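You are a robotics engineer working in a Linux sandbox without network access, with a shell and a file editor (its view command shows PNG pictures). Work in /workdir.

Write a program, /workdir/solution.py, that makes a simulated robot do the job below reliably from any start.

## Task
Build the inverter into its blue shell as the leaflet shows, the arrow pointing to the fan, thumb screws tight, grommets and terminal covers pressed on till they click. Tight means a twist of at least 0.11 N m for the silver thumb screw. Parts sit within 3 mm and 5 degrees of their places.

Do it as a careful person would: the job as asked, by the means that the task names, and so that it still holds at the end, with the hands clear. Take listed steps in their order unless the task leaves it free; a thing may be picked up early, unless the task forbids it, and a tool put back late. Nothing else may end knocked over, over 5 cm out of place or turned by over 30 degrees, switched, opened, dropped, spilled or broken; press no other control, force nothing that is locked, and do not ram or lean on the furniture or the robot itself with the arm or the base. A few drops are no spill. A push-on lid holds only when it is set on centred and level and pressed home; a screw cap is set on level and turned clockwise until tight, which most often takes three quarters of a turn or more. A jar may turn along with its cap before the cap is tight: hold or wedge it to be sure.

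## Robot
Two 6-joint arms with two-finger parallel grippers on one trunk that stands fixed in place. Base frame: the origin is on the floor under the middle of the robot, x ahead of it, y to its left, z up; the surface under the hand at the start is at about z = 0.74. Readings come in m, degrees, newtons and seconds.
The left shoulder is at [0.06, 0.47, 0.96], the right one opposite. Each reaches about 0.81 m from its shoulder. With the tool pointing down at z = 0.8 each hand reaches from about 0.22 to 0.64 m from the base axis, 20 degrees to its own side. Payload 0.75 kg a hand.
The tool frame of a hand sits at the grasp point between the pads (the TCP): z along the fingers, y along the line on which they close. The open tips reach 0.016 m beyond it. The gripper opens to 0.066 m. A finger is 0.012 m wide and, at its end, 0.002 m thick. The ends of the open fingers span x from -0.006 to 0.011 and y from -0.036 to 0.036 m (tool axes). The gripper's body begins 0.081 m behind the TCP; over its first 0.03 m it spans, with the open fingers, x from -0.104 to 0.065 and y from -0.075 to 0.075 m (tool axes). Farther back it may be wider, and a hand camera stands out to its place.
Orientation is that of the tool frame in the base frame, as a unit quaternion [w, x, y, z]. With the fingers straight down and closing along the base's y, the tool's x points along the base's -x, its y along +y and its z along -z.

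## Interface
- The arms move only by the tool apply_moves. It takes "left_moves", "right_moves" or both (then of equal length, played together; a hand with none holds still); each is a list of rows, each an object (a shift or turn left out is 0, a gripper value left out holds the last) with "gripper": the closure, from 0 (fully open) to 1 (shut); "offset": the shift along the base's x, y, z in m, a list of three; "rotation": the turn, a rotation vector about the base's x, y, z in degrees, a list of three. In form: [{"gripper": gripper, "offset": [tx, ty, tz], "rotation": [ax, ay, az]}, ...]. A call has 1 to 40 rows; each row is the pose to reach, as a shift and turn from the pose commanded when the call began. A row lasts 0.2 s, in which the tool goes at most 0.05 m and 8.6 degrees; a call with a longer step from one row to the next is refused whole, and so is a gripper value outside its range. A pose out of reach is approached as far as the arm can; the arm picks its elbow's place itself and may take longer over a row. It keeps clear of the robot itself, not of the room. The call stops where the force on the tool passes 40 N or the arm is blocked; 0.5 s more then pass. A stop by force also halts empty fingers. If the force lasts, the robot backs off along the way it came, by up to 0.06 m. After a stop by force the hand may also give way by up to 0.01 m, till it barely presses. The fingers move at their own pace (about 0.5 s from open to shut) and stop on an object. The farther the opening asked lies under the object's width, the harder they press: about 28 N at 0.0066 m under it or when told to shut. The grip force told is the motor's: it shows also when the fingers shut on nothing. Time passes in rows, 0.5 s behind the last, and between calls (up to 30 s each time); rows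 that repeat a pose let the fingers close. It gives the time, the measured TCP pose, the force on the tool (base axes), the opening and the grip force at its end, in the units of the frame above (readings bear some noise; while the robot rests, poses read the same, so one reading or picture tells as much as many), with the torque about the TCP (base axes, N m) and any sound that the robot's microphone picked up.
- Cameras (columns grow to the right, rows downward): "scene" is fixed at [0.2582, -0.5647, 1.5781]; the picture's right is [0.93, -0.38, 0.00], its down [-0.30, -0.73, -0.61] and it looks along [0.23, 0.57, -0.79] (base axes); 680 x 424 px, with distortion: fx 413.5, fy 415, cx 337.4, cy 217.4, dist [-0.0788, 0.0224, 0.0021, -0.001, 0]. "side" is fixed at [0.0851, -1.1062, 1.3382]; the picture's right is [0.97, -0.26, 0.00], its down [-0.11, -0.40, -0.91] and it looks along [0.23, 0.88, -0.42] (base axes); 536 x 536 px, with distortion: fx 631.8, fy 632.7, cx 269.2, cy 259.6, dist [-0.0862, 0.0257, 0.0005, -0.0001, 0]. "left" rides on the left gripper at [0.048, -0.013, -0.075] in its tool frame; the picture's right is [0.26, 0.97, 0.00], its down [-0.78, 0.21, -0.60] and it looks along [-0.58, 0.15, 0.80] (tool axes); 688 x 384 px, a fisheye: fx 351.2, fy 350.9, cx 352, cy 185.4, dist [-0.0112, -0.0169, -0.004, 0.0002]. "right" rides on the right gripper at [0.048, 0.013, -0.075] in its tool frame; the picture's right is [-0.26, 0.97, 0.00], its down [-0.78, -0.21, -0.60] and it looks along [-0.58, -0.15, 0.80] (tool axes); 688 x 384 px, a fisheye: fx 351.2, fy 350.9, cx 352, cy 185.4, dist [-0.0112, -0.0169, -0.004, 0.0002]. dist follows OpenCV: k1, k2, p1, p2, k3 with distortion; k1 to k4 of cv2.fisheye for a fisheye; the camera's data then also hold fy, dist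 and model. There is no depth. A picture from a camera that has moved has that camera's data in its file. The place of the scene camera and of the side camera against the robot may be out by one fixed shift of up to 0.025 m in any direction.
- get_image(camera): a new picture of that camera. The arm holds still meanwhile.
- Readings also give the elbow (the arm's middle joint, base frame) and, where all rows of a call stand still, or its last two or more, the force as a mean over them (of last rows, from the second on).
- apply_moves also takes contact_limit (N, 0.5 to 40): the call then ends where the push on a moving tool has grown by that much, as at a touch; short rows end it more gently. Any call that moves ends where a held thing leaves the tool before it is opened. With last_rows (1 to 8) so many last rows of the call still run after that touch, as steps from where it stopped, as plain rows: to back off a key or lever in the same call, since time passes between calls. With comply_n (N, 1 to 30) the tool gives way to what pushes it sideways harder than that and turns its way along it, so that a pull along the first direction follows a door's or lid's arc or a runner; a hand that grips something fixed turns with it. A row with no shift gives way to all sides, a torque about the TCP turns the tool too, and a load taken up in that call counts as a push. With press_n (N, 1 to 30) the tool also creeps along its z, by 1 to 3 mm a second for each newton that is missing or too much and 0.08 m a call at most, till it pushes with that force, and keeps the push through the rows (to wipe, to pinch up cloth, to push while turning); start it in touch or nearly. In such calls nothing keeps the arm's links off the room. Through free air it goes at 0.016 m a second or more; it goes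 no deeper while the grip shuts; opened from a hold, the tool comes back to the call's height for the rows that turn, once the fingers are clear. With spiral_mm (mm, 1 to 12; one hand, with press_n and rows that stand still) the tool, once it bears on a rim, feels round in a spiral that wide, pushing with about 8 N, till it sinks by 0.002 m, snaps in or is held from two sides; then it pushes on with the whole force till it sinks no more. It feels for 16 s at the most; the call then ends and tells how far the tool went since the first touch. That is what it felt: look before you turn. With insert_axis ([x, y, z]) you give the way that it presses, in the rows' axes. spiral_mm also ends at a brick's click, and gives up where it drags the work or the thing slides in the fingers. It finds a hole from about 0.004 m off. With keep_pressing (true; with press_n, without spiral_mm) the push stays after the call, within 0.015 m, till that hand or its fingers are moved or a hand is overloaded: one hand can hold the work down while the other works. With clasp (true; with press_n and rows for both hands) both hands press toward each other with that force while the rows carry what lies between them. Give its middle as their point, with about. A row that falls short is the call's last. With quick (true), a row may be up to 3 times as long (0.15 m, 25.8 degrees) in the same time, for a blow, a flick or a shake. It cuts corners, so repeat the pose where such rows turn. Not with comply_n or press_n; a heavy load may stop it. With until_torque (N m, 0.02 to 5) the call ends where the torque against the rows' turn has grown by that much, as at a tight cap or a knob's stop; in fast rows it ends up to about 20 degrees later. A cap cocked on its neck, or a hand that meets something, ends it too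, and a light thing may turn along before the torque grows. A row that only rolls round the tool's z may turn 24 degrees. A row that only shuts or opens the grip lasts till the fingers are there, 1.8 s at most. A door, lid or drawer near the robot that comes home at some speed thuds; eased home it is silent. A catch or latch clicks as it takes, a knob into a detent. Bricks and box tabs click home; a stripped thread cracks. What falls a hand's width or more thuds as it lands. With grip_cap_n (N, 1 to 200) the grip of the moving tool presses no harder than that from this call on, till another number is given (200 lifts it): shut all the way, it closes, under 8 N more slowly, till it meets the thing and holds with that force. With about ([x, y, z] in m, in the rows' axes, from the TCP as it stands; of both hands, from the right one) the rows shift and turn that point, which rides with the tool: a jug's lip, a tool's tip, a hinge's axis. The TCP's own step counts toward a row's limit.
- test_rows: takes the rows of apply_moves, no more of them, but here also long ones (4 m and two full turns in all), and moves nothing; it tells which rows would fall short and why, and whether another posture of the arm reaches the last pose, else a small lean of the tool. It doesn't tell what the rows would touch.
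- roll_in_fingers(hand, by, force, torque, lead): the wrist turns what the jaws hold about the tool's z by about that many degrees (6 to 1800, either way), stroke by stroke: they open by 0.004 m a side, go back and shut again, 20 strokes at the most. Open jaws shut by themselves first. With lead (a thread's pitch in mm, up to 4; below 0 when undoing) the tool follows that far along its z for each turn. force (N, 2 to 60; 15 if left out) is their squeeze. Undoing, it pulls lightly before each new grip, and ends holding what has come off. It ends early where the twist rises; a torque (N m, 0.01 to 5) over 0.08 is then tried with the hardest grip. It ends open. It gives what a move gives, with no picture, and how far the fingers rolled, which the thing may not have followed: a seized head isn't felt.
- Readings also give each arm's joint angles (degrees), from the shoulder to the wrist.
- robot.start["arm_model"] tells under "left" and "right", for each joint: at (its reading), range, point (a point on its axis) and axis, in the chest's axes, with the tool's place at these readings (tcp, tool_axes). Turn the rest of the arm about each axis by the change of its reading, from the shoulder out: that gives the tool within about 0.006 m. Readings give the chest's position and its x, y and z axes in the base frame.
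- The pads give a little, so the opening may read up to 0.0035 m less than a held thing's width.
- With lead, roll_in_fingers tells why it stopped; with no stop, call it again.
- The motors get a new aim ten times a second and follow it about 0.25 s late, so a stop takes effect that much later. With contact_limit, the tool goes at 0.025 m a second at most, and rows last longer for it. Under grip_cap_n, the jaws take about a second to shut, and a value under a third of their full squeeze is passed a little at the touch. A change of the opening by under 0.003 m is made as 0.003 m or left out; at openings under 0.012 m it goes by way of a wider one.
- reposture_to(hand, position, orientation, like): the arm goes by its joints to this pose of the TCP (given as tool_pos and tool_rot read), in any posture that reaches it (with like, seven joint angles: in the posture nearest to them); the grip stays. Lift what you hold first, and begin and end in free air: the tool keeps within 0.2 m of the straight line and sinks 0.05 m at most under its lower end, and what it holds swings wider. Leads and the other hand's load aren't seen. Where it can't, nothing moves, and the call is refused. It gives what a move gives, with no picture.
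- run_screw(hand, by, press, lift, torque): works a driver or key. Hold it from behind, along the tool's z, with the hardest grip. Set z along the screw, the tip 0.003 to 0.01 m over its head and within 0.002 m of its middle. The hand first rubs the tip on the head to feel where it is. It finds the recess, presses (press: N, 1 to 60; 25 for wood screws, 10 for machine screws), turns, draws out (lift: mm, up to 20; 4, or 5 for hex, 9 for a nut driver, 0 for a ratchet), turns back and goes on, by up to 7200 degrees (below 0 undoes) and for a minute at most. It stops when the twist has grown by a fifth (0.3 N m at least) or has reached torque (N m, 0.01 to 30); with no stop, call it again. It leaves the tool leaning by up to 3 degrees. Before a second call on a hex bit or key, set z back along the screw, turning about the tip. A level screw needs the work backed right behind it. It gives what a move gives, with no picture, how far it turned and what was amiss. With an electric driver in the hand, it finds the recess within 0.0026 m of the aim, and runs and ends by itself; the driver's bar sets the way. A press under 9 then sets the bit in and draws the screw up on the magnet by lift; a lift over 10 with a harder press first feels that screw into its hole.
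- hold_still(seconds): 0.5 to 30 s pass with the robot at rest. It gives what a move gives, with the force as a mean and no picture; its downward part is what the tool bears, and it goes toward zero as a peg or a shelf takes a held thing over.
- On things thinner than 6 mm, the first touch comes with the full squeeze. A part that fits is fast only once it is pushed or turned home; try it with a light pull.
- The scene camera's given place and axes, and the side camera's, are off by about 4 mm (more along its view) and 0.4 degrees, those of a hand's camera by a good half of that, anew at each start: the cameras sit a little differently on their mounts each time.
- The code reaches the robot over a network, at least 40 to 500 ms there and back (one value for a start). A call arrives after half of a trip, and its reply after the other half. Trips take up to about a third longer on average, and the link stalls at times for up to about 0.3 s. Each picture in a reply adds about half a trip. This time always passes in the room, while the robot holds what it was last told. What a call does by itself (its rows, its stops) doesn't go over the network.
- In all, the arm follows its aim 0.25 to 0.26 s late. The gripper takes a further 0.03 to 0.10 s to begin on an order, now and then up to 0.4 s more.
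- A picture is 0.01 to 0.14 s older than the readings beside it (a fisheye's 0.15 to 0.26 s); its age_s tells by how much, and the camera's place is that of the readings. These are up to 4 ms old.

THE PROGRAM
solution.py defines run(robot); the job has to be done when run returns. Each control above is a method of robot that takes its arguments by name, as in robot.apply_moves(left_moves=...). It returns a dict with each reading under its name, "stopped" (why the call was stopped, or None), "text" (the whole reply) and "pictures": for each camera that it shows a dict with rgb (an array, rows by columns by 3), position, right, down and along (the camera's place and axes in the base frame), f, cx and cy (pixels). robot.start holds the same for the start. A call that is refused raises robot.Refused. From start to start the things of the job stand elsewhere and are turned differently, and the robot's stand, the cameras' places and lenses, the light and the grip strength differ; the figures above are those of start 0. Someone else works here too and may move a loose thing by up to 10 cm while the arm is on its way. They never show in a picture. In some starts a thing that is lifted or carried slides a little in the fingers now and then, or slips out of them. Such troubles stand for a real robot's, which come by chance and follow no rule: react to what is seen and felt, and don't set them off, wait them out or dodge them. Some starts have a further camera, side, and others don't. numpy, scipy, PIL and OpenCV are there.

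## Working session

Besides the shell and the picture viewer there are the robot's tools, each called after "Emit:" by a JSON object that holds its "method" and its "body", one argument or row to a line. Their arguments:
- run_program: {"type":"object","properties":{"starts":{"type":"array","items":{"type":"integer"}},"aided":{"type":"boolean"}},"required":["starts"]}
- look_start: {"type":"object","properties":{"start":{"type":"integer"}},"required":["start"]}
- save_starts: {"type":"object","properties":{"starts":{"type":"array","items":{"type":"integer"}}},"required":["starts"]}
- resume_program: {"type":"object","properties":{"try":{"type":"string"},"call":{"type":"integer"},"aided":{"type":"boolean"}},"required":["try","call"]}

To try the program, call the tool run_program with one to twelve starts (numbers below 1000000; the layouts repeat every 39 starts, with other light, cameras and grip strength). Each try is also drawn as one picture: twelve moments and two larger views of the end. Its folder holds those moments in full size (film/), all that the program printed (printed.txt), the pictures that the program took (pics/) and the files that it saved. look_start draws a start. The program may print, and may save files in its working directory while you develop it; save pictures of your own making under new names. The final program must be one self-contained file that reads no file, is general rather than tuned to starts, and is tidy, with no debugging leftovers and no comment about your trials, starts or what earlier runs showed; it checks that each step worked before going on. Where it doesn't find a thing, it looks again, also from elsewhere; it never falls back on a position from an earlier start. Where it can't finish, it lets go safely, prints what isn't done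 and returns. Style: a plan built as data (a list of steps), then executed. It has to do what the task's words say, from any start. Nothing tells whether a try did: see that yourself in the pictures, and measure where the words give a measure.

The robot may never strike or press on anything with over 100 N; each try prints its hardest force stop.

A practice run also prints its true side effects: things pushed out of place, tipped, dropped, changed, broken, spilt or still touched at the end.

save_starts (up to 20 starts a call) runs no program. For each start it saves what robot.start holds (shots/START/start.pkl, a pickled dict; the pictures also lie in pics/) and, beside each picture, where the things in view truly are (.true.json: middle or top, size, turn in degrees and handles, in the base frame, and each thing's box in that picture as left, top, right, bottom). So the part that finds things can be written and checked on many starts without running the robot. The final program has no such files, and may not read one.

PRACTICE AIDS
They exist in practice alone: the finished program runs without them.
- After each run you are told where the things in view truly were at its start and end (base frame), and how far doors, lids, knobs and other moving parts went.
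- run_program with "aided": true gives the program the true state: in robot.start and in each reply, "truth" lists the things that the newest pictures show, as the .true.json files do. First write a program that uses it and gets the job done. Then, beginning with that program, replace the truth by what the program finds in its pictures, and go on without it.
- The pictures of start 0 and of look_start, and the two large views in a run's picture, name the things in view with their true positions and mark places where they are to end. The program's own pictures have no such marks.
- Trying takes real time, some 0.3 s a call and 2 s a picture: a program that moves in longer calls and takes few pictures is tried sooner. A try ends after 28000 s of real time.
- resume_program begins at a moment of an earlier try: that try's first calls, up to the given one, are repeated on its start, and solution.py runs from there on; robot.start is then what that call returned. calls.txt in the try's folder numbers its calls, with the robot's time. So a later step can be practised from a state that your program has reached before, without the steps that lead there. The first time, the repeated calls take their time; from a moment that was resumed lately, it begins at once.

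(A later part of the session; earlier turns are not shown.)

```bash
cd /workdir && cat src/n_skill.py
```

```text
# ---------------------------------------------------------------- picking up and putting down

TIPS = pose(PINCH) @ turn(X, 180)
SHORT = 0.0025  # how far above an entry a part is lined up


def sight(cell, arm, thing):
    """Observe a thing that ought to be in view, and give it up for lost if it is not."""
    view = cell.observe(arm, thing)
    if thing.rest and thing.kind is not LOWER and thing not in view.fits:
        as_it_lies = thing.rest._replace(T=pose((0, 0, thing.pose[2, 3] - TABLE), thing.pose[:3, :3]), turns=1)
        found = match([view], thing.shape, [as_it_lies], thing.middle)
        if found and found.score > thing.kind.sure:
            thing.lie(found.T, thing.rest, 3, 4)
            cell.measure_in(view, [thing], [thing])
    glinting = thing.kind is SCREW and thing.rest and thing.rest.lying and Chart(thing.pose[:3, 3], 0.005, MM).share([view], "silver").mean() > 0.5
    if not (glinting or set(cell.riders(thing)) & set(view.fits)):
        thing.lose()
        raise Trouble("the %s is not where it was" % thing.name)


def close_in(cell, leg):
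    """Bring the open fingers round a thing and shut them. On the pad, they must stay above the heat sink."""
    arm, thing, grasp = leg.arm, leg.thing, leg.grasp
    perched = thing.kind is PAD and thing.middle[2] > TABLE + 0.04
    thing.respin(inv(thing.pose) @ leg.pick if thing.kind.sides > 1 else np.eye(4))

    def goal(short):
        return shift(z=0.0016 * perched) @ thing.pose @ grasp.T @ shift(z=-short)

    planned = goal(0)
    cell.attempt = arm, planned
    cell.travel(arm, goal(0.04), grasp.opening)
    for short, pace in ((0.015, 0.025), (0, 0.006)):
        sight(cell, arm, thing)
        if max(np.divide(gap_between(planned, goal(0)), (0.012, 14))) > 1:
            raise Trouble("the %s lies otherwise than it seemed" % thing.name)
        arm.glide(goal(short), pace=pace, free=short > 0)
    near = arm.settle(goal(0) @ TIPS, TIPS, (1.0, 1.0, 0.6 if grasp.width < 2 or thing.kind is PAD else 0.8, 1.5, 1.5, 1.5), tries=8) < 7
    if near:
        arm.grip(0)
    if not (near and holds(arm, grasp)):
        arm.grip(grasp.opening)
        arm.draw_back(0.04)
        thing.loosen(thing.play())
        cell.miss(thing)
        raise Trouble("the fingers did not shut on the %s as they should" % thing.name)


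def holds(arm, grasp):
    return min(grasp.width - 2, 0.85 * grasp.width - 1) < arm.gap < grasp.width + 1.2 if grasp.width else arm.gap > 2


def grasped(leg):
    """A part's pose in the tool frame once the fingers have shut on it and drawn it between them."""
    pinch = leg.grasp.T @ pose(PINCH)
    slid = twist(inv(leg.thing.pose @ pinch) @ leg.arm.tool.pose @ pose(PINCH)) * (1, 0, 1, 0, 1, 0)
    return pose(PINCH) @ inv(untwist(slid)) @ inv(pinch)


def pick(cell, leg):
    """Take hold of a thing and lift it."""
    if leg.opener:
        return retilt(cell, leg)
    close_in(cell, leg)
    lift(cell, leg)


def lift(cell, leg):
    arm, thing, held = leg.arm, leg.thing, grasped(leg)
    spread = doubt([2, 0.4, 2], [1, 1.2, 1]) if thing.kind is SCREW else doubt([1.2, 0.4, 1.2], [1.5, 3, 1.5])
    thing.put(arm.tool, held, carried(inv(held) @ pose(PINCH), spread))
    arm.load, arm.leg, arm.busy, thing.haunts, thing.misses = thing, leg, True, [thing.middle], 0
    arm.glide(pose(thing.kind.rise * Z if thing.rest else 0.03 * thing.pose[:3, 2]) @ arm.tool.pose, pace=0.012, free=False)
    if thing.kind.small:
        arm.draw_back(0.02)
    check_load(cell, arm)


def check_load(cell, arm, *doubted, alone=False):
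    """Observe, and make sure that the hand still holds its part. The liner is too thin to show in the fingers' gap."""
    thing = arm.load
    view = cell.observe(arm, *doubted, only=[thing] * alone)
    gone = thing.kind is LINER and thing not in view.fits and np.percentile(Chart(thing.middle, 0.025, MM).share([view], "pale"), 80) < 0.4
    if gone or not holds(arm, arm.leg.grasp):
        arm.drop()
        raise Trouble("the %s has left the fingers" % thing.name)
    return view


class Berth:
    """A held part and the place that it is going to. The z of `upright`, in the part's frame, is the way out of that place."""

    def __init__(self, cell, leg):
        self.cell, self.arm, self.thing, self.site, self.lean = cell, leg.arm, leg.thing, leg.site, np.eye(4)
        self.host, self.entry, self.place, self.opening = leg.site.host, leg.site.entry, leg.place, leg.grasp.opening
        self.leg, self.clicked = leg, False
        self.upright = pose(R=(self.host.pose @ self.place)[:3, :3].T) if leg.site.rest and leg.site.rest.lying else np.eye(4)

    @property
    def lead(self):
        return self.thing.T @ self.upright @ self.entry.lead

    @property
    def target(self):
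        return self.host.pose @ self.place @ self.upright

    @property
    def axis(self):
        return self.target[:3, 2]

    @property
    def off(self):
        """The part's twist from its place."""
        return twist(inv(self.target @ self.lean) @ self.thing.pose @ self.upright)

    def goal(self, height):
        """The tool's pose with the part that far out of its place."""
        return self.target @ shift(z=height) @ self.lean @ inv(self.thing.T @ self.upright)

    def look(self):
        """Measure the load, and what is round it unless that would upset the aim at a hole."""
        return check_load(self.cell, self.arm, self.cell.one(LOWER), alone=self.entry.hole is not None)

    def peek(self, points, share, height, stride, allowed=lambda T: True):
        """Observe from a height over the place, as far aside as it takes for the hand to leave a share of some points in sight."""
        arm, thing, last, over = self.arm, self.thing, self.arm.view, self.goal(height)

        def shows(T):
            camera = inv(T @ arm.camera.T)
            seen = in_sight(last, apply(camera, points), [(last.fingers, camera @ T), (thing.shape, camera @ T @ thing.T)])
            return seen.mean() >= share and allowed(T)

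        steps = sorted(itertools.product(np.arange(-6, 7) * stride, repeat=2), key=norm)
        arm.glide(next(filter(shows, (pose((*step, 0)) @ over for step in steps)), over), pace=0.012)
        return check_load(self.cell, arm, self.cell.one(LOWER))

    def approach(self):
        """Bring the part over its place. Before a seat, make sure of the case, if need be by looking past the part."""
        cell, arm, case, height = self.cell, self.arm, self.cell.one(LOWER), self.entry.heights[0] + self.entry.hover

        def easy(T):
            return (effort(arm, T) < effort(arm, arm.tool.pose) + 1.5
                    and room(hand(arm.gap) + [(self.thing.shape, self.thing.T)], T, cell.scenery([self.thing])) > 0.008)

        cell.attempt = arm, self.goal(0)
        cell.travel(arm, self.goal(height))
        if case in check_load(cell, arm, case).fits or self.site.seat is None:
            return
        miss = self.peek(apply(case.pose, case.shape.footprint[::4]), 0.22, height, 0.022, easy).missed.get(case)
        if miss and miss.seen > 100 and miss.cover < 0.22:
            raise Trouble("the case is not where it was")
        arm.glide(self.goal(height), pace=0.012)

    def find_hole(self, view):
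        """The pose of the mouth of the entry's hole, if that shows in a picture."""
        fit = fit_shape(view, self.entry.hole, self.host.pose @ self.place, doubt([2, 2, 0.01], 0.01), (10, 6, 4, 2, 2))
        return fit.T @ pose(self.entry.hole.middle) if fit.cover > 0.7 else None

    def touch_down(self):
        """Stand the part's tip beside the entry's hole, which tells how far it stands out of the fingers."""
        arm, belief, hole = self.arm, self.cell.belief, self.entry.hole
        top = (hole.middle - self.entry.lead[:3, 3])[2] if hole else self.entry.heights[0]
        self.lean = pose(0.006 * self.place[0, :3])
        arm.glide(self.goal(top + 0.005), pace=0.012)
        last = np.inf
        for height in top + np.arange(1, -10, -2) * MM:
            arm.glide(self.goal(height), pace=0.003, free=False)
            sunk, last = last - self.off[2], self.off[2]
            if last > height + 0.003 and sunk < 0.0008:
                slope = self.thing.slope(self.host)[2:3]
                belief.learn(slope, slope @ belief.P @ slope.T + (0.2 * MM) ** 2, [top - last], 0)
                arm.glide(self.goal(top + 0.008), pace=0.004, free=False)
                return
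        raise Trouble("the %s meets nothing where it should" % self.thing.name)

    def aim(self):
        """Look at the entry's hole from where the hand does not hide it, and move the place to where it shows."""
        arm, thing = self.arm, self.thing
        view = self.peek(apply(self.host.pose @ self.place, self.entry.hole.rim * (2, 2, 1)), 1, self.entry.heights[0] + 0.014, 0.004)
        if thing not in view.fits or angle_between((arm.leg.grasp.T @ thing.T)[:3, 2], Z) > 8:
            raise Trouble("the %s has turned in the fingers" % thing.name)
        mouth = self.find_hole(view)
        if mouth is None:
            raise Trouble("the hole for the %s is not to be seen" % thing.name)
        bore = find_bore(view, mouth, (self.host.pose @ self.site.seat)[:3, 3])
        mouth = mouth @ pose(bore * min(1.0, 0.5 + 0.3 * MM / (norm(bore) + 1e-6)))
        self.place = inv(self.host.pose) @ mouth @ pose(-self.entry.hole.middle)

    def enter(self, height):
        """Line the part up over a height at which it may catch, and take it a little way past."""
        arm = self.arm
        arm.glide(self.goal(height + 0.006), pace=0.012, free=height == self.entry.heights[0])
        if self.off[2] > height + 0.016:
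            self.back_out()
            raise Trouble("something is in the way of the %s" % self.thing.name)
        for good_enough in (np.inf,) if self.entry is FLAT_ENTRY else (0, 2, np.inf):
            self.look()
            if arm.settle(self.goal(height) @ self.lead, self.lead, self.entry.slack, SHORT) < good_enough:
                break
        arm.advance(self.lead, min(SHORT + 0.003, self.off[2] + 0.001))

    def rub(self, force, reach):
        self.arm.rub(self.goal(self.off[2] - 0.0015), self.lead, force, reach * MM)

    def sink(self, depth):
        """Ease the part down to a height, rubbing it free where it catches. Tells whether it got there."""
        rubs, stride = 0, 0.003
        for _ in range(15):
            height = max(depth, self.off[2] - stride)
            if self.off[2] > max(depth, 0) + 0.001:
                self.arm.glide(self.goal(height), pace=0.003, free=False)
            if height > depth and self.off[2] < height + stride / 2:
                stride = 0.008
                continue
            if height == depth or rubs % 2:
                self.look()
            if self.off[2] < max(depth, 0) + (0.0012 + self.entry.give * min(rubs, 3) if self.entry.rubs else 0.0035):
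                return True
            if rubs == len(self.entry.rubs):
                break
            self.rub(*self.entry.rubs[rubs])
            rubs, stride = rubs + 1, 0.004
        return False

    def back_out(self):
        self.arm.glide(self.goal(self.entry.heights[0] + 0.012), pace=0.006, free=False)

    def work_in(self):
        """Take the part past each height at which it may catch, and down as far as it goes freely.

        The tip of a small part is hidden from the camera, so it is also tried to either side along the fingers' faces.
        """
        heights = self.entry.heights
        for aside in (0, 1.1, -1.1, 0, 2.2, -2.2) if self.thing.kind.small else (0, 0, 0):
            self.lean = shift(y=aside * MM)
            if self.entry.hole:
                self.aim()
            for height, stop in zip(heights, [h + 0.006 for h in heights[1:]] + [self.entry.depth]):
                self.enter(height)
                if not self.sink(stop):
                    break
            else:
                return
            self.back_out()
        raise Trouble("the %s does not go in" % self.thing.name)

    def insert(self):
        self.approach()
        self.work_in()

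    def release(self, opening=None):
        """Open the fingers, and take the part to stay where it is, or to drop flat if it leans."""
        arm, thing, rest = self.arm, self.thing, self.site.rest
        arm.relax()
        arm.grip(opening or self.opening)
        arm.unload()
        if rest:
            thing.lie(self.host.pose @ self.place, rest, 3, 5)
        else:
            off = self.off * ((0, 0, self.off[2] > 0, 0, 0, 0) if thing.kind.small else (0.5, 0.5, 0, 0, 0, 0.5))
            thing.put(self.host, self.place @ untwist(off * (self.lean[2, 2] == 1)), 0)
            thing.loosen(thing.play())
        thing.rest, thing.seat, thing.berth, self.lean = rest, self.site.seat, self, np.eye(4)
        self.cell.one(LOWER).loosen(self.cell.one(LOWER).leeway([0.7, 0.7, 0], [0, 0, 0.4]))

    def let_go(self, opening=None):
        self.release(opening)
        self.arm.draw_back(0.05 if self.thing.kind is LINER else 0.035)

    def seen(self):
        """Whether the part shows about where it was let go, from here or else from other sides."""
        cell, thing = self.cell, self.thing
        view = cell.observe(self.arm, thing)
        for astray in (0, 1):
            if thing not in view.fits:
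                thing.loosen(astray * thing.leeway([3, 3, 5], 5))
                view = cell.look_at(thing.middle, 0.14 + 0.8 * thing.shape.radius, thing, unlike=view)
        return thing in view.fits

    def confirm(self):
        if not self.seen():
            self.thing.lose()
            raise Trouble("the %s is not to be seen in its place" % self.thing.name)

    def seated(self):
        """Whether the part is in its seat. A small one that was given up for lost may have been found there again."""
        thing = self.thing
        if thing.kind.small and thing.rest and self.axis @ thing.pose[:3, 2] > 0.9 and norm(self.off[:3] * (1, 1, 0.25)) < 0.005:
            thing.put(self.host, self.place, thing.leeway([1, 1, 4], [2, 2, 0]))
            thing.rest, thing.seat = None, self.site.seat
        return thing.seat is not None

    @property
    def home(self):
        """Whether the part is believed to sit in its place."""
        if self.thing.kind.small:
            return abs(self.off[2]) < (0.003 if self.thing.kind is SCREW else 0.0013)
        return norm(self.off[:3] * (1, 1, 0.8)) < 0.0028 and np.degrees(norm(self.off[3:])) < 4.5


def anchored(leg):
    """The leg with its place told in the frame of the site's host, so that it follows what is learnt of the host."""
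    return leg._replace(place=inv(leg.site.host.pose) @ leg.place)


def put_down(cell, leg):
    """Leave a held part at a site where it rests. One that may roll is looked for anew."""
    berth = Berth(cell, leg)
    berth.insert()
    berth.let_go()
    if leg.site.rest.lying or not berth.seen():
        leg.thing.lose()
        if not seek(cell, leg.thing):
            raise Trouble("the %s is nowhere to be seen" % leg.thing.name)


def shift_part(cell, leg):
    leg = anchored(leg)
    pick(cell, leg)
    put_down(cell, leg)


def retilt(cell, leg):
    """Take an end with one tilt, and change that. It cannot stand alone, so it stands on the bench between the slack fingers."""
    arm, thing, grasps = leg.arm, leg.thing, [leg.opener, leg.grasp]
    scenery, poses = cell.scenery([thing]), level_poses(np.arange(0.3, 0.6, 0.025), np.arange(-0.4, 0.41, 0.025), range(0, 360, 15))
    poses = poses[Floor(scenery + cell.bounds).clearance(thing.shape, poses) > 0.02]
    costs = reach_costs(cell, grasps, poses)[:, cell.arms.index(arm)].sum(axis=1) + strides(poses, leg.pick) / 5
    roomy_ones = (poses[k] for k in np.argsort(costs)[:400] if costs[k] < NEVER and sum(crowding(g, poses[k], scenery) for g in grasps) < 0.5)
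    if (at := next(roomy_ones, None)) is None:
        raise NoWay("there is no room to stand the %s" % thing.name)
    first = leg._replace(grasp=leg.opener, opener=None, site=Site(at, 0, cell.bench, FLAT_ENTRY, thing.rest), place=at)
    pick(cell, first)
    berth = Berth(cell, first)
    berth.insert()
    at = levelled(thing.pose)
    berth.release(leg.grasp.width + 4)
    try:
        thing.lie(at, thing.rest, 1, 1)
        arm.glide(at @ leg.grasp.T, pace=0.012, free=False)
        arm.settle(at @ leg.grasp.T @ TIPS, TIPS, (1.5, 1.5, 1.5, 2, 2, 2), tries=4)
    finally:
        arm.grip(0)
        lift(cell, leg)


def fetch(cell, step):
    """Get a part for a step into the hand that can build it in, by way of other sites if need be. Returns the last leg."""
    parts, host, case = loose(cell, step.kind), cell.one(step.host), cell.one(LOWER)
    for _ in range(8):
        sites = resting_sites(cell, parts)
        goals = [Site(host.pose @ (seat if host is case else inv(host.seat) @ seat), np.inf, host, step.entry, None, seat)
                 for seat in free_seats(cell, step)]
        prices = np.r_[np.full(len(sites), np.inf), finishing(cell, step, np.array([goal.T for goal in goals]))]
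        _, legs = Relay(cell, parts, sites + goals, step.slants).way(prices)
        if not legs:
            if not (step.kind.small and any(set_aside(cell, part, case.pose[None], True) for part in parts)):
                break
        elif len(legs) == 1:
            leg = anchored(legs[0])
            pick(cell, leg)
            return leg
        elif blocking := [t for t in strewn(cell) if step.kind is UPPER and under(t.middle[None], legs[0].place[None], 0.025).any()]:
            if not set_aside(cell, blocking[0], np.array([case.pose, legs[0].place])):
                break
        else:
            shift_part(cell, legs[0])
            parts = [legs[0].thing]
    for part in parts:
        cell.miss(part)
    raise NoWay("there is no way to bring the %s" % step.kind.name)


def rough_grasps(cell, thing):
    """The best few rough grasps on a thing that lies on its side where no proper grasp can be had."""
    if not (thing.rest and thing.rest.lying) or np.isfinite(Relay(cell, [thing], []).holds(vetted=True)).any():
        return []
    costs = Relay(cell, [thing], [], grasps=thing.kind.rough_grasps).holds(vetted=True).min(axis=0)
    return [thing.kind.rough_grasps[k] for k in np.argsort(costs)[:8] if np.isfinite(costs[k])]


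def set_aside(cell, thing, sweep, roughly=False):
    """Take a small part out of the way of the case, best to where both hands reach it. Tells whether there was a way."""
    sites = [site for site in resting_sites(cell, [thing]) if not roughly or site.rest.lying]
    grasps = rough_grasps(cell, thing) if roughly else thing.kind.grasps
    if not (sites and grasps):
        return False
    points, proper = np.array([site.T[:3, 3] for site in sites]), Relay(cell, [thing], sites)
    reach = np.minimum(np.minimum.reduceat(proper.cost.min(axis=2), proper.first)[1:], 3).sum(axis=1) / 2
    prices = proper.fees[1:] + reach + under(points, sweep, 0.07).any(axis=0)
    prices[in_the_way(cell, points, sweep).any(axis=0)] = np.inf
    _, legs = (Relay(cell, [thing], sites, grasps=grasps) if roughly else proper).way(prices)
    if legs:
        shift_part(cell, legs[0])
    return bool(legs) or not roughly and set_aside(cell, thing, sweep, True)


def locate_case(cell):
    """Look at the whole case. Its edges alone do not tell if it has shifted far along itself."""
    case = cell.one(LOWER)
    view, riders = cell.look_at(case.middle, 0.25, case), cell.riders(case)
    rests = [case.rest._replace(T=turn(Z, heading(case.pose[:3, 0]) + angle), turns=1) for angle in range(-24, 25, 6)]
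    if found := match([view], joined(riders), rests, case.middle, cell.scenery(riders)[:-1]):
        old, new = (fit_shape(view, case.shape, T, doubt([6, 6, 0.3], [0.15, 0.15, 5]), (20, 14, 10, 6, 4, 2, 2)) for T in (case.pose, found.T))
        if new.cover > old.cover and max(np.divide(gap_between(new.T, case.pose), (0.006, 5))) > 1:
            case.lie(levelled(new.T), case.rest, 3, 3)
            cell.measure_in(view, riders, [case])
    if not set(riders) & set(view.fits):
        case.lose()
        raise Trouble("the case is not where it was")


def slide(cell, move):
    """Drag the case along the bench."""
    arm, case, grasp = move.leg.arm, move.leg.thing, move.leg.grasp
    close_in(cell, move.leg)
    try:
        for stop in [*move.sweep[3:-2:3], move.leg.place, move.leg.place]:
            if max(np.divide(gap_between(case.pose, stop), (0.005, 4))) > 1:
                hold = inv(levelled(case.pose)) @ levelled(arm.tool.pose @ inv(grasp.T)) @ grasp.T
                pull = arm.yielding(3.5 * unit((stop @ hold - arm.tool.pose)[:3, 3] * (1, 1, 0)) - 1.5 * Z, PINCH)
                arm.play([aim + pull for aim in arm.aims_for(arm.line(stop @ hold, 0.012))[:-1]])
                arm.relax()
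                case.lie(levelled(arm.tool.pose @ inv(hold)), case.rest, 3, 3)
                cell.observe(arm, case)
    finally:
        arm.grip(grasp.opening)
        case.loosen(case.leeway([1.5, 1.5, 0], [0, 0, 1]))
        arm.draw_back(0.05)
    locate_case(cell)


def stand_case(cell, stances, steps):
    """Move the case, as far as that helps, to where the hands reach what comes next. Small parts are kept clear of it."""
    case, stuck, trifles = cell.one(LOWER), [], 0
    for _ in range(20):
        move = stances.move(steps, stuck)
        trifles += bool(move and strides(case.pose, move.leg.place) < 0.15)
        if trifles > 2 and move and strides(case.pose, move.leg.place) < 0.15:
            move = None
        sweep = move.sweep if move else case.pose[None]
        later = [t for t in strewn(cell) if move or t.kind is not steps[0].kind]
        blocking = [t for t in later if t not in stuck and in_the_way(cell, t.middle[None], sweep).any()]
        if blocking:
            stuck += [] if set_aside(cell, blocking[0], sweep) else blocking[:1]
        elif move is None:
            return
        elif move.leg.site.entry:
            shift_part(cell, move.leg)
        else:
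            slide(cell, move)
```

```bash
cd /workdir && cat src/h_arm.py src/i_cell.py
```

```text
# ---------------------------------------------------------------- driving an arm

STIFFNESS = np.array([2.4, 4.6, 4.0, 0.7, 2.3, 0.15])  # N m for each degree
JUMP = np.array([0.18, 0.2, 0.3, 0.25, 0.45, 0.35])  # degrees by which each joint slips as it breaks free
CHANCE = np.random.default_rng(0)


class Arm:
    """One arm. `q` is where its joints are read, `aim` where they were told to go, `tool` where the fingers truly are."""

    def __init__(self, robot, side, belief):
        self.robot, self.side, self.chain = robot, side, Chain(side)
        self.joints = Joints(belief, self.chain, np.delete(robot.start[side + "_joint angles"], 2))
        self.tool = Frame(belief, self.joints, np.eye(4), doubt(0.8, 0.3))
        self.clicked = self.busy = False
        self.read(robot.start)
        mount = inv(self.chain.forward(self.q)) @ View(robot.start["pictures"][side]).T
        self.camera = Frame(belief, self.tool, mount, doubt([2.5, 2.5, 4.0], 0.25))
        self.aim, self.aim_known = self.q.copy(), False
        self.bias, self.drag = np.zeros(6), np.zeros(6)
        self.load = self.leg = self.partner = self.view = None
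        self.greys, self.spoilt, self.clockwise = [], [], self.chain.sense * np.eye(6)[5]

    @property
    def q(self):
        return self.joints.q

    def read(self, reply):
        self.reply = reply
        self.clicked |= any(line.startswith("heard") and ("snap" in line or "click" in line) for line in reply["text"].splitlines())
        self.gap = reply[self.side + "_finger_gap"] / MM
        self.force, self.moment = (np.array(reply[self.side + key]) for key in ("_contact_force", "_moment"))
        w, x, y, z = reply[self.side + "_tool_rot"]
        self.note(pose(reply[self.side + "_tool_pos"], Rotation.from_quat([x, y, z, w]).as_matrix()),
                  np.delete(reply[self.side + "_joint angles"], 2))

    def note(self, T, q):
        """Take in the tool's pose as read. What the offsets leave unexplained fades as the posture changes."""
        for _ in range(2):
            J = self.chain.jacobian(q) / np.array([1e-4] * 3 + [1e-3] * 3)[:, None]
            now = self.chain.forward(q)
            miss = np.r_[(T - now)[:3, 3] / 1e-4, now[:3, :3] @ twist(inv(now) @ T)[3:] / 1e-3]
            q = q + np.linalg.solve(J.T @ J + np.eye(6) / 0.1 ** 2, J.T @ miss)
        moved = norm((q - self.q) * (1, 1, 1, 0.5, 0.5, 0.3))
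        kept = np.exp(-moved / 40)
        self.tool.T = untwist(kept * twist(self.tool.T))
        self.tool.loosen((1 - kept ** 2) * doubt(0.9, 0.35) + min(1.0, moved) * doubt(0.12, 0.05), kept)
        self.joints.q = q

    def joints_for_all(self, poses):
        """The readings at which the fingers truly have each of these poses; NaN where they cannot."""
        return self.chain.inverse(poses @ inv(self.tool.T)) - self.joints.offset

    def joints_for(self, T):
        q = self.joints_for_all(T)
        return None if np.isnan(q[0]) else q

    def reach(self, T):
        q = self.joints_for(T)
        if q is None:
            raise Trouble("a place is out of the %s arm's reach" % self.side)
        return q

    def pose_at(self, q):
        return self.chain.forward(q + self.joints.offset) @ self.tool.T

    # ---- moving

    def lead(self, q, strain):
        """The aim that holds joints at q against weight, with a share of each one's friction (-1 to 1) taken up."""
        sag, friction = lag(self.chain, q)
        return q - sag - self.bias + (friction + self.drag) * strain

    def aims_for(self, path):
        """The aims that take the joints along a path, and leave them at its end with no strain."""
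        aims, q, strain = [], self.q, np.zeros(6)
        for goal in path:
            strain, q = np.clip(strain + (goal - q) / 0.1, -1, 1), goal
            aims.append(self.lead(goal, strain))
        return aims + [aims[-1], self.lead(q, 0)]

    def rows_for(self, aims):
        first, rows = self.chain.forward(self.aim), []
        for T in map(self.chain.forward, aims):
            rows.append({"offset": (T - first)[:3, 3].tolist(), "rotation": np.degrees(twist(T @ inv(first))[3:]).tolist()})
        return rows

    def play(self, aims, gap=None, **options):
        """Send joint aims as rows, splitting those that are too long. The fingers close at once, and open only on arrival."""
        steps = []
        for a, b in zip([self.aim] + list(aims), aims):
            metres, degrees = gap_between(self.chain.forward(a), self.chain.forward(b))
            rolling = self.aim_known and not (a - b)[:5].any()
            rows = abs(a - b)[5] / 22.0 if rolling else max(metres / 0.046, degrees / 8.0, abs(a - b)[5] / 12.0)
            steps += list(np.linspace(a, b, 2 + int(rows))[1:])
        while steps:
            now, steps = steps[:40], steps[40:]
            rows = self.rows_for(now)
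            if gap is not None and (gap < self.gap or not steps):
                for row in rows if gap < self.gap else rows[-5:]:
                    row["gripper"] = float(np.clip(1 - gap / FINGER_TRAVEL, 0, 1))
            self.read(self.robot.apply_moves(**{self.side + "_moves": rows}, **options))
            self.aim = np.array(now[-1])
            hitch = self.reply["stopped"] or "hand out of reach" in self.reply["text"] and "kept back by the robot's own limits"
            if hitch:
                for arm in (self, self.partner):
                    arm.read(self.reply)
                    arm.lose_aim()
                if self.load and "left the tool" in hitch:
                    self.drop()
                raise Stopped("the %s hand was %s" % (self.side, hitch))

    def lose_aim(self):
        """The robot has set the aim by itself; it can only be guessed until the next absolute order."""
        self.aim, self.aim_known = self.lead(self.q, 0), False

    def regain_aim(self):
        if not self.aim_known:
            self.swing_to(self.q)

    def relax(self):
        """Stay here, and press on nothing."""
        self.play([self.lead(self.q, 0)] * 2)

    def unload(self):
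        self.load, self.busy, self.bias, self.drag = None, False, np.zeros(6), np.zeros(6)

    def drop(self):
        """Give the load up for lost."""
        self.load.lose()
        self.unload()
        self.grip(self.leg.grasp.opening)

    @property
    def touches(self):
        """Whether something bears the hand up. Of the force's parts, only the vertical one is told well enough."""
        return self.force[2] > 7

    def steer(self, path, gap=None, free=True):
        """Take the joints along a path. In free air, what they fall short by is allowed for from then on."""
        start = self.q
        self.play(self.aims_for(path), gap)
        miss, late = self.q - path[-1], path[-1] - ([start] + list(path))[len(path) // 2]
        if free and np.abs(miss).max() > 4:
            self.aim_known, self.bias = False, np.zeros(6)
            raise Stopped("the %s hand has not got where it was sent" % self.side)
        if free and not self.touches:
            sure = (np.abs(late) > 0.3) & (late * (path[-1] - start) > 0)
            self.bias += np.where(sure, np.where(np.abs(miss) > 0.4, 0.8, 0.35) * miss, 0)

    def line(self, goal, pace=0.025):
        """Joints along the straight line to a pose, slowing towards its end."""
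        start = self.tool.pose
        metres, degrees = gap_between(start, goal)
        whole = left = max(metres, degrees * 4 * MM, 0.1 * MM)
        path = []
        while left > 0:
            left = max(0.0, left - np.clip(0.45 * left, 0.8 * MM, pace))
            path.append(self.reach(blend(start, goal, 1 - left / whole)))
        return path

    def glide(self, goal, gap=None, pace=0.025, free=True):
        self.steer(self.line(goal, pace), gap, free)

    def draw_back(self, distance):
        self.glide(self.tool.pose @ shift(z=-distance), pace=0.012, free=False)

    def leverage(self, spot):
        """The twist of a frame on the tool for each degree of each joint, and the degrees that take it a metre along its z.

        One joint alone keeps it truest. A second one joins in only where the first would lead it too far aside.
        """
        J = adjoint(inv(self.tool.T @ spot)) @ self.joints.slope()[:, self.joints.slot]
        way = np.eye(6)[max((0, 1, 2, 4), key=lambda j: abs(unit(J[:3, j])[2]))]
        if abs(unit(J[:3] @ way)[2]) < 0.8:
            pairs = (J[:3] * np.isin(range(6), pair) for pair in itertools.combinations(range(5), 2))
            way = max((np.linalg.solve(A.T @ A + MM ** 2 * np.eye(6), A[2]) for A in pairs), key=J[2].dot)
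        return J, way / (J[2] @ way)

    def nudge(self, step):
        """Move joints by a little, and learn from how far they got."""
        goal, way = self.q + step, np.sign(step)
        count = int(np.clip(np.abs(step).max() / 0.25, 1, 5))
        self.play([self.lead(q, way) for q in np.linspace(self.q, goal, count + 1)[1:]] + [self.lead(goal, way), self.lead(goal, 0)])
        miss = np.clip(self.q - goal, -1, 1) * np.abs(way) * (not self.touches)
        self.bias += 0.35 * miss
        self.drag = np.clip(self.drag - 0.25 * miss * way, -0.15, 0.8)

    def settle(self, goal, spot, slack, short=0.0, tries=10):
        """Bring a frame on the tool to `short` above its goal, on the arc by which `advance` goes there.

        `slack` is the miss that will do, in mm and degrees. Joints slip by jumps, so this takes some tries.
        Returns the miss that is left, in units of the slack.
        """
        scale = np.r_[np.array(slack[:3]) * MM, np.radians(slack[3:])]
        for k in range(tries + 1):
            J, way = self.leverage(spot)
            slide = np.eye(6) - np.outer(J @ way * (1, 1, 0, 1, 1, 1), np.eye(6)[2]) * (short > 0)
            miss = (slide @ twist(inv(self.tool.pose @ spot) @ goal) + (0, 0, short, 0, 0, 0)) / scale
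            if np.abs(miss).max() < 1 + 0.1 * k or k == tries or self.touches:
                return np.abs(miss).max()
            J = slide @ J / scale[:, None]
            moving = CHANCE.random((3000, 6)) < 0.5
            A = J * moving[:, None]
            steps = np.linalg.solve(A.transpose(0, 2, 1) @ A + 0.3 * np.eye(6), (miss @ A)[..., None])[..., 0]
            steps += moving * CHANCE.normal(size=steps.shape) * JUMP * CHANCE.random((len(steps), 1))
            steps[np.abs(steps) < 0.7 * JUMP] = 0
            cost = ((miss - steps @ J.T) ** 2).sum(axis=1) + (steps != 0) @ (0.2 * JUMP * np.linalg.norm(J, axis=0)) ** 2
            self.nudge(steps[np.argmin(cost + 0.3 * (steps ** 2).sum(axis=1) + 1e3 * ~steps.any(axis=1))])

    def advance(self, spot, distance):
        """Move a frame on the tool a little way down its z."""
        self.play(self.aims_for(np.linspace(self.q, self.q - self.leverage(spot)[1] * distance, 4)[1:]))

    def swing_to(self, q):
        """Go to joints through free air by an absolute order, after which the aim is known."""
        aim = self.lead(q, np.clip((q - self.q) / 0.5, -1, 1))
        T = self.chain.forward(aim)
        x, y, z, w = Rotation.from_matrix(T[:3, :3]).as_quat()
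        self.read(self.robot.reposture_to(hand=self.side, position=T[:3, 3].tolist(), orientation=[w, x, y, z],
                                          like=np.insert(aim, 2, 0).tolist()))
        self.aim, self.aim_known = aim, True

    def grip(self, gap, **options):
        """Open or shut the fingers to a gap in mm."""
        self.play([self.aim] * 2, gap, **options)

    def yielding(self, force, point):
        """By how many degrees the aims must lead the joints for a force (base axes) at a point of the tool (tool axes)."""
        J = np.degrees(self.chain.jacobian(self.q + self.joints.offset))
        return J.T @ np.r_[force, np.cross(self.tool.pose[:3, :3] @ point, force)] / STIFFNESS

    def tremor(self, spot, reach, rows):
        """Changes of the aims that shake a frame on the tool by `reach`, and end in a rest.

        Only the pitch is stiff enough to keep a part sliding; meanwhile the rolls sweep it sideways.
        """
        lever, beats = np.linalg.norm(self.leverage(spot)[0][:3], axis=0), 2 * np.pi * (np.arange(rows) + 0.5)
        waves = np.c_[np.zeros((rows, 3)), np.sin(beats / rows) * (min(reach / lever[3], 1.5) + 0.3),
                      np.sign(np.sin(beats / 4)) * (reach / lever[4] + 0.5), np.sin(beats / 8)]
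        return np.pad(waves, ((1, 2), (0, 0)))

    def rub(self, goal, spot, force, reach):
        """Press a frame on the tool down its z and rub it about, so that it slips in where it has caught."""
        q, down = self.reach(goal), -(goal @ spot)[:3, 2]
        strain = np.clip((self.reach(pose(0.01 * down) @ goal) - q) / 0.4, -1, 1) * (1, 1, 1, 0, 0, 0)
        self.play(self.lead(q, strain) + self.yielding(force * down, spot[:3, 3]) + self.tremor(spot, reach, 16))

    # ---- seeing

    def take(self, picture):
        """A picture of this hand's camera, placed as well as is known, with the fingers masked."""
        view = self.view = View(picture, self.greys)
        view.arm, view.reply, view.q, view.fingers = self, self.reply, self.q, fingers(round(self.gap * 2) / 2)
        view.frame, view.T = self.camera, self.camera.pose
        width, height = view.size
        rays = view.rays(np.stack(np.meshgrid(np.arange(1, width, 3), np.arange(1, height, 3)), -1))
        own = self.camera.T
        hidden = (view.fingers.cast(own[:3, 3], rays @ own[:3, :3].T)[1] >= 0) | (rays[:, 2] < 0.5)
        hidden = cv2.resize(hidden.reshape((height + 1) // 3, -1).astype(np.uint8), (width, height), interpolation=cv2.INTER_NEAREST)
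        view.clear = 1 - cv2.dilate(hidden, np.ones((5, 5), np.uint8))
        return view

    def picture(self):
        return self.robot.get_image(camera=self.side)["pictures"][self.side]

    def sight_fingers(self, picture):
        """Find how the camera sits on the hand from the open fingers in its picture. Tells whether they were seen."""
        view = View(picture)
        view.frame = self.camera
        return measure(view, self.tool, fingers(round(self.gap * 2) / 2), floor=doubt(0.1, 0.1), least=0.3)[1]


# ---------------------------------------------------------------- the robot at its bench

EASY = np.array([30, 10, 80, 0, 80, 0])
PARKED = np.array([8, -14, 121, 0, 73, 0])
JOINT_SPARE = np.array([5, 2.5, 10, 15, 5, 12])
SLIP = carried(pose(PINCH), doubt([2.5, 0.3, 2.5], [1, 8, 1]))  # how a held part may slide, in the tool frame
DECOY = Shape([box((-20, 20), (-20, 20), (0, 15), "any")])
GAZES = np.array([turn(Z, b) @ turn(Y, 180 - s) @ turn(Z, r) for s in (8, 20, 32, 44) for b in range(0, 360, 20) for r in range(0, 360, 20)])


def hand(gap):
    return [(fingers(round(gap)), np.eye(4)), (HAND_BODY, np.eye(4))]


def room(pieces, T, scenery, far=0.01):
    """How far the pieces (shapes and their poses in a frame at T) keep from the scenery, up to `far`."""
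    for (shape, own), (other, there) in itertools.product(pieces, scenery):
        if far > -0.01:
            far = min(far, separation(shape, T @ own, other, there, max(far, 0.0)))
    return far


def headroom(pieces, T):
    """How far the pieces keep above the bench."""
    return min(apply(T @ own, shape.corners)[:, 2].min() for shape, own in pieces) - TABLE


def effort(arm, T, weight=0):
    """How much harder than at ease it is for an arm to work at each of many tool poses; infinite where it cannot.

    Far out, the shoulder is too weak to lift a `weight`. Poses like those at which work has lately been `spoilt` count as harder.
    """
    q = arm.joints_for_all(T)
    _, shoulder, elbow, twisted, pitch, roll = np.moveaxis(q, -1, 0)
    moment = (1.2 + weight) * np.linalg.norm(T[..., :2, 3] - arm.chain.shoulder[:2], axis=-1)
    moment += 3.65 * UPPER_ARM * np.sin(np.radians(shoulder + CROOK)) + 2 * FOREARM * np.sin(np.radians(shoulder + elbow))
    inside = ((q > JOINT_RANGE[0] + JOINT_SPARE) & (q < JOINT_RANGE[1] - JOINT_SPARE)).all(axis=-1)
    over = np.maximum(0, [(shoulder - 56) / 8, (shoulder - 63) / 1.2, (58 - elbow) / 15, np.minimum((48 - elbow) / 4, 3.5),
                          (elbow - 145) / 15, (35 - pitch) / 18, (pitch - 105) / 12, (abs(twisted) - 45) / 45, (abs(roll) - 130) / 25,
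                          np.sign(weight) * np.minimum((moment - 2.37) / 0.022, 5)])
    on_deck = ((T[..., 0, :] @ HAND_BULK < 0.22) & (T[..., 2, :] @ HAND_BULK < 0.885)).any(axis=-1)
    failed = sum(1.5 * np.exp(-(((T - S)[..., :2, 1:] / (0.2, 0.2, 0.02)) ** 2).sum(axis=(-1, -2))) for S in arm.spoilt)
    return np.where(inside & (T[..., 2, 2] < -0.35) & ~on_deck, (over ** 2).sum(axis=0) + failed, np.inf)


def spaced(arm, stops):
    """Joints in steps of one row along straight runs between the stops, easing off at both ends."""
    stops = np.array(stops)
    fine = np.vstack([np.linspace(a, b, 8, endpoint=False) for a, b in zip(stops, stops[1:])] + [stops[-1]])
    poses = [arm.chain.forward(q) for q in fine]
    rows = np.cumsum([0] + [max(np.divide(gap_between(a, b), (0.035, 7.0))) + 1e-6 for a, b in zip(poses, poses[1:])])
    marks = np.linspace(0, rows[-1], int(rows[-1]) + 2)[1:]
    marks = np.r_[marks[0] / 3, marks[:-1], marks[-1] - marks[0] * np.array([0.45, 0.15, 0])]
    return list(np.array([np.interp(marks, rows, column) for column in fine.T]).T)


class Cell:
    """The arms, the things, and the ways of the hands between them."""

    def __init__(self, robot):
        self.robot, self.belief, self.things = robot, Belief(), []
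        self.bench = Frame(self.belief, None, np.eye(4), doubt(0, 0))
        self.arms = [Arm(robot, side, self.belief) for side in ("left", "right")]
        self.arms[0].partner, self.arms[1].partner = self.arms[::-1]
        self.bounds, self.decoys, self.attempt = [], [], None

    def add(self, kind):
        self.things.append(Thing(self.belief, kind))
        return self.things[-1]

    def all(self, kind):
        return [t for t in self.things if t.kind is kind]

    def one(self, kind):
        return self.all(kind)[0]

    @property
    def unsure(self):
        """Whether something tall stands in an unknown place."""
        return any(thing.lost and thing.shape.high[2] > 0.04 for thing in self.things)

    def riders(self, thing):
        """A thing and all that is built into it."""
        return [thing] + [r for t in self.things if t.parent is thing for r in self.riders(t)]

    def scenery(self, without=()):
        """The shapes and poses of all that a hand may run into. What has been built in is taken to be just in its seat."""
        things = [(t.shape, t.pose if t.seat is None else self.one(LOWER).pose @ t.seat) for t in self.things if t not in without]
        return [(shape, T) for shape, T in things if T[2, 3] > 0] + self.bounds[1:] + [(DECK, np.eye(4))]

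    def miss(self, thing):
        """Note that a thing could not be had. In the end, a small one is taken for a decoy and looked for elsewhere."""
        thing.misses += 1
        if thing.kind.small and thing.rest and thing.misses % 3 == 0:
            self.decoys.append((DECOY, flat(*thing.middle[:2], 0)))
            thing.lose()

    # ---- looking

    def observe(self, arm, *doubted, only=None):
        """Take a picture and measure the things near the hand in it. The load and the `doubted` may have shifted."""
        view = arm.take(arm.picture())
        self.measure_in(view, only or self.things, doubted)
        return view

    def measure_in(self, view, things, doubted=()):
        eye, load = view.frame.pose[:3, 3], view.arm.load
        view.fits, view.missed = {}, {}
        for thing in sorted(things, key=lambda t: (t is not load, t not in doubted, -t.shape.radius)):
            ray, size = thing.middle - eye, thing.shape.radius
            if thing.watched and norm(ray) < 0.3 + size and angle_between(ray, view.T[:3, 2]) < 60 + np.degrees(size / norm(ray)):
                jolt = carried(inv(thing.T), SLIP) if thing is load else thing.play() if thing in doubted or thing.kind is LOWER else None
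                least = thing.kind.least + (0.15 if jolt is None and thing.kind.small else 0)
                screens = self.screening(thing, eye)
                aspects = [(thing.shape, screens, least)]
                if thing.kind.face and angle_between(-ray, thing.pose[:3, 2]) < 50:
                    whole = thing is not load and (thing.kind is not SCREW or thing.rest is not None and thing.rest.lying)
                    aspects = [(thing.kind.face, screens + [(view.fingers, view.arm.tool.pose)], 0.5)] + aspects * whole
                for aspect in aspects:
                    fit, believed = measure(view, thing, *aspect, jolt=jolt)
                    if believed:
                        break
                (view.fits if believed else view.missed)[thing] = fit

    def screening(self, thing, eye):
        """The things that may stand between the eye and this one."""
        ray, screens = thing.middle - eye, []
        for other in self.things:
            to = other.middle - eye
            aside = norm(to - ray * np.clip(to @ ray / (ray @ ray), 0, 1))
            if other is not thing and other.watched and aside < other.shape.radius + thing.shape.radius:
                screens.append((other.shape, other.pose))
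        return screens

    def look_at(self, target, distance, *doubted, unlike=None, arms=None):
        """Observe a point from the easiest free place; with `unlike`, from another side than in that picture."""
        options = []
        for arm in arms or self.arms:
            eyes = pose(target) @ GAZES @ shift(z=-distance)
            T = eyes @ turn(X, -10) @ inv(arm.camera.T)
            q = arm.joints_for_all(T)
            cost = effort(arm, T) + (np.arccos(-GAZES[:, 2, 2]) / 0.44) ** 2 + (((q - arm.q) / (200, 200, 200, 90, 200, 200)) ** 2).sum(axis=1)
            cost += arm.busy * 1e3 + (self.bounds == []) * 1e3 * np.maximum(0, T[:, 0, 3] - 0.57)
            if unlike is not None:
                cost += 4 * np.maximum(0, 1 - np.linalg.norm(eyes[:, :3, 3] - unlike.T[:3, 3], axis=1) / (0.7 * distance))
            options += [(cost[k], arm, T[k]) for k in np.argsort(cost)[:150] if cost[k] < 100]
        safe = 0.07 if self.unsure else 0.035
        for _, arm, T in sorted(options, key=lambda option: option[0]):
            if headroom(hand(FINGER_TRAVEL), T) > safe and room(hand(FINGER_TRAVEL), T, self.scenery(), 0.02) > 0.015:
                self.travel(arm, T, None if arm.load else FINGER_TRAVEL)
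                return self.observe(arm, *doubted)
        if distance < 0.23:
            return self.look_at(target, distance + 0.04, *doubted, unlike=unlike, arms=arms)
        raise Blind("there is no place to look from")

    # ---- moving

    def route(self, arm, goal, lowest):
        """Joints by which the hand and its load get to a goal through free air, crossing no lower than `lowest`."""
        other = arm.partner
        scenery = self.scenery(self.riders(arm.load) if arm.load else ()) + [(shape, other.tool.pose) for shape, _ in hand(other.gap)]
        pieces = hand(arm.gap) + ([(arm.load.shape, arm.load.T)] if arm.load else [])

        def room_at(q):
            T = arm.pose_at(q)
            return room(pieces, T, scenery, min(0.02, headroom(pieces, T)))

        def raised(q, height):
            T = arm.pose_at(q)
            inward = unit((arm.chain.shoulder - T[:3, 3]) * (1, 1, 0))
            tries = (arm.joints_for(pose(height * (Z + k * inward)) @ T) for k in ((0.8, 0.4, 0) if q[2] < 55 else (0, 0.4, 0.8, -0.6)))
            return next((r for r in tries if r is not None and room_at(r) > min(0.012, room_at(q))), q)

        start, best = arm.q, (-1.0, None)
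        ends = room_at(start), room_at(goal)
        tops = [arm.pose_at(q)[2, 3] for q in (start, goal)]
        for level, via in [(z, []) for z in (0, 0.83, 0.86, 0.89, 0.93, 0.98) if z >= lowest] + [(z, [EASY]) for z in (0.9, 1.0)]:
            stops = [raised(q, level - z) if level > z + 0.01 else q for q, z in zip((start, goal), tops)]
            between = [np.r_[(start + goal)[0] / 2, q[1:3] - 15, q[3:5], (start + goal)[5] / 2] for q in via]
            path = spaced(arm, [start, stops[0]] + between + [stops[1], goal])
            worst = 1.0
            for k, q in enumerate(path[:-1]):
                need = min(0.015, ends[0] + 0.002 * k, ends[1] + 0.002 * (len(path) - 2 - k)) - MM
                worst = min(worst, room_at(q) - need)
                if worst < best[0]:
                    break
            if worst >= 0:
                return path
            best = max(best, (worst, path), key=lambda pair: pair[0])
        if best[0] < -0.008:
            raise Trouble("the %s hand has no free way" % arm.side)
        return best[1]

    def travel(self, arm, T, gap=None):
        """Take a hand to a pose, round all that is known to be in the way."""
        goal = arm.reach(T)
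        if not arm.partner.busy:
            self.park(arm.partner)
        self.go(arm, goal, gap)

    def go(self, arm, goal, gap=None):
        """Far out, the joints' friction may pass for a blow. So a stopped hand tries once more, higher up and closer in."""
        load = arm.load
        for last, lowest in enumerate((0.86 * self.unsure, 0.89)):
            arm.regain_aim()
            try:
                return arm.steer(self.route(arm, goal, lowest), gap)
            except Stopped:
                if last or arm.load is not load:
                    raise

    def park(self, arm):
        if np.abs(arm.q - PARKED)[:5].max() > 5:
            self.go(arm, np.r_[PARKED[:5], arm.q[5] / 2])
```

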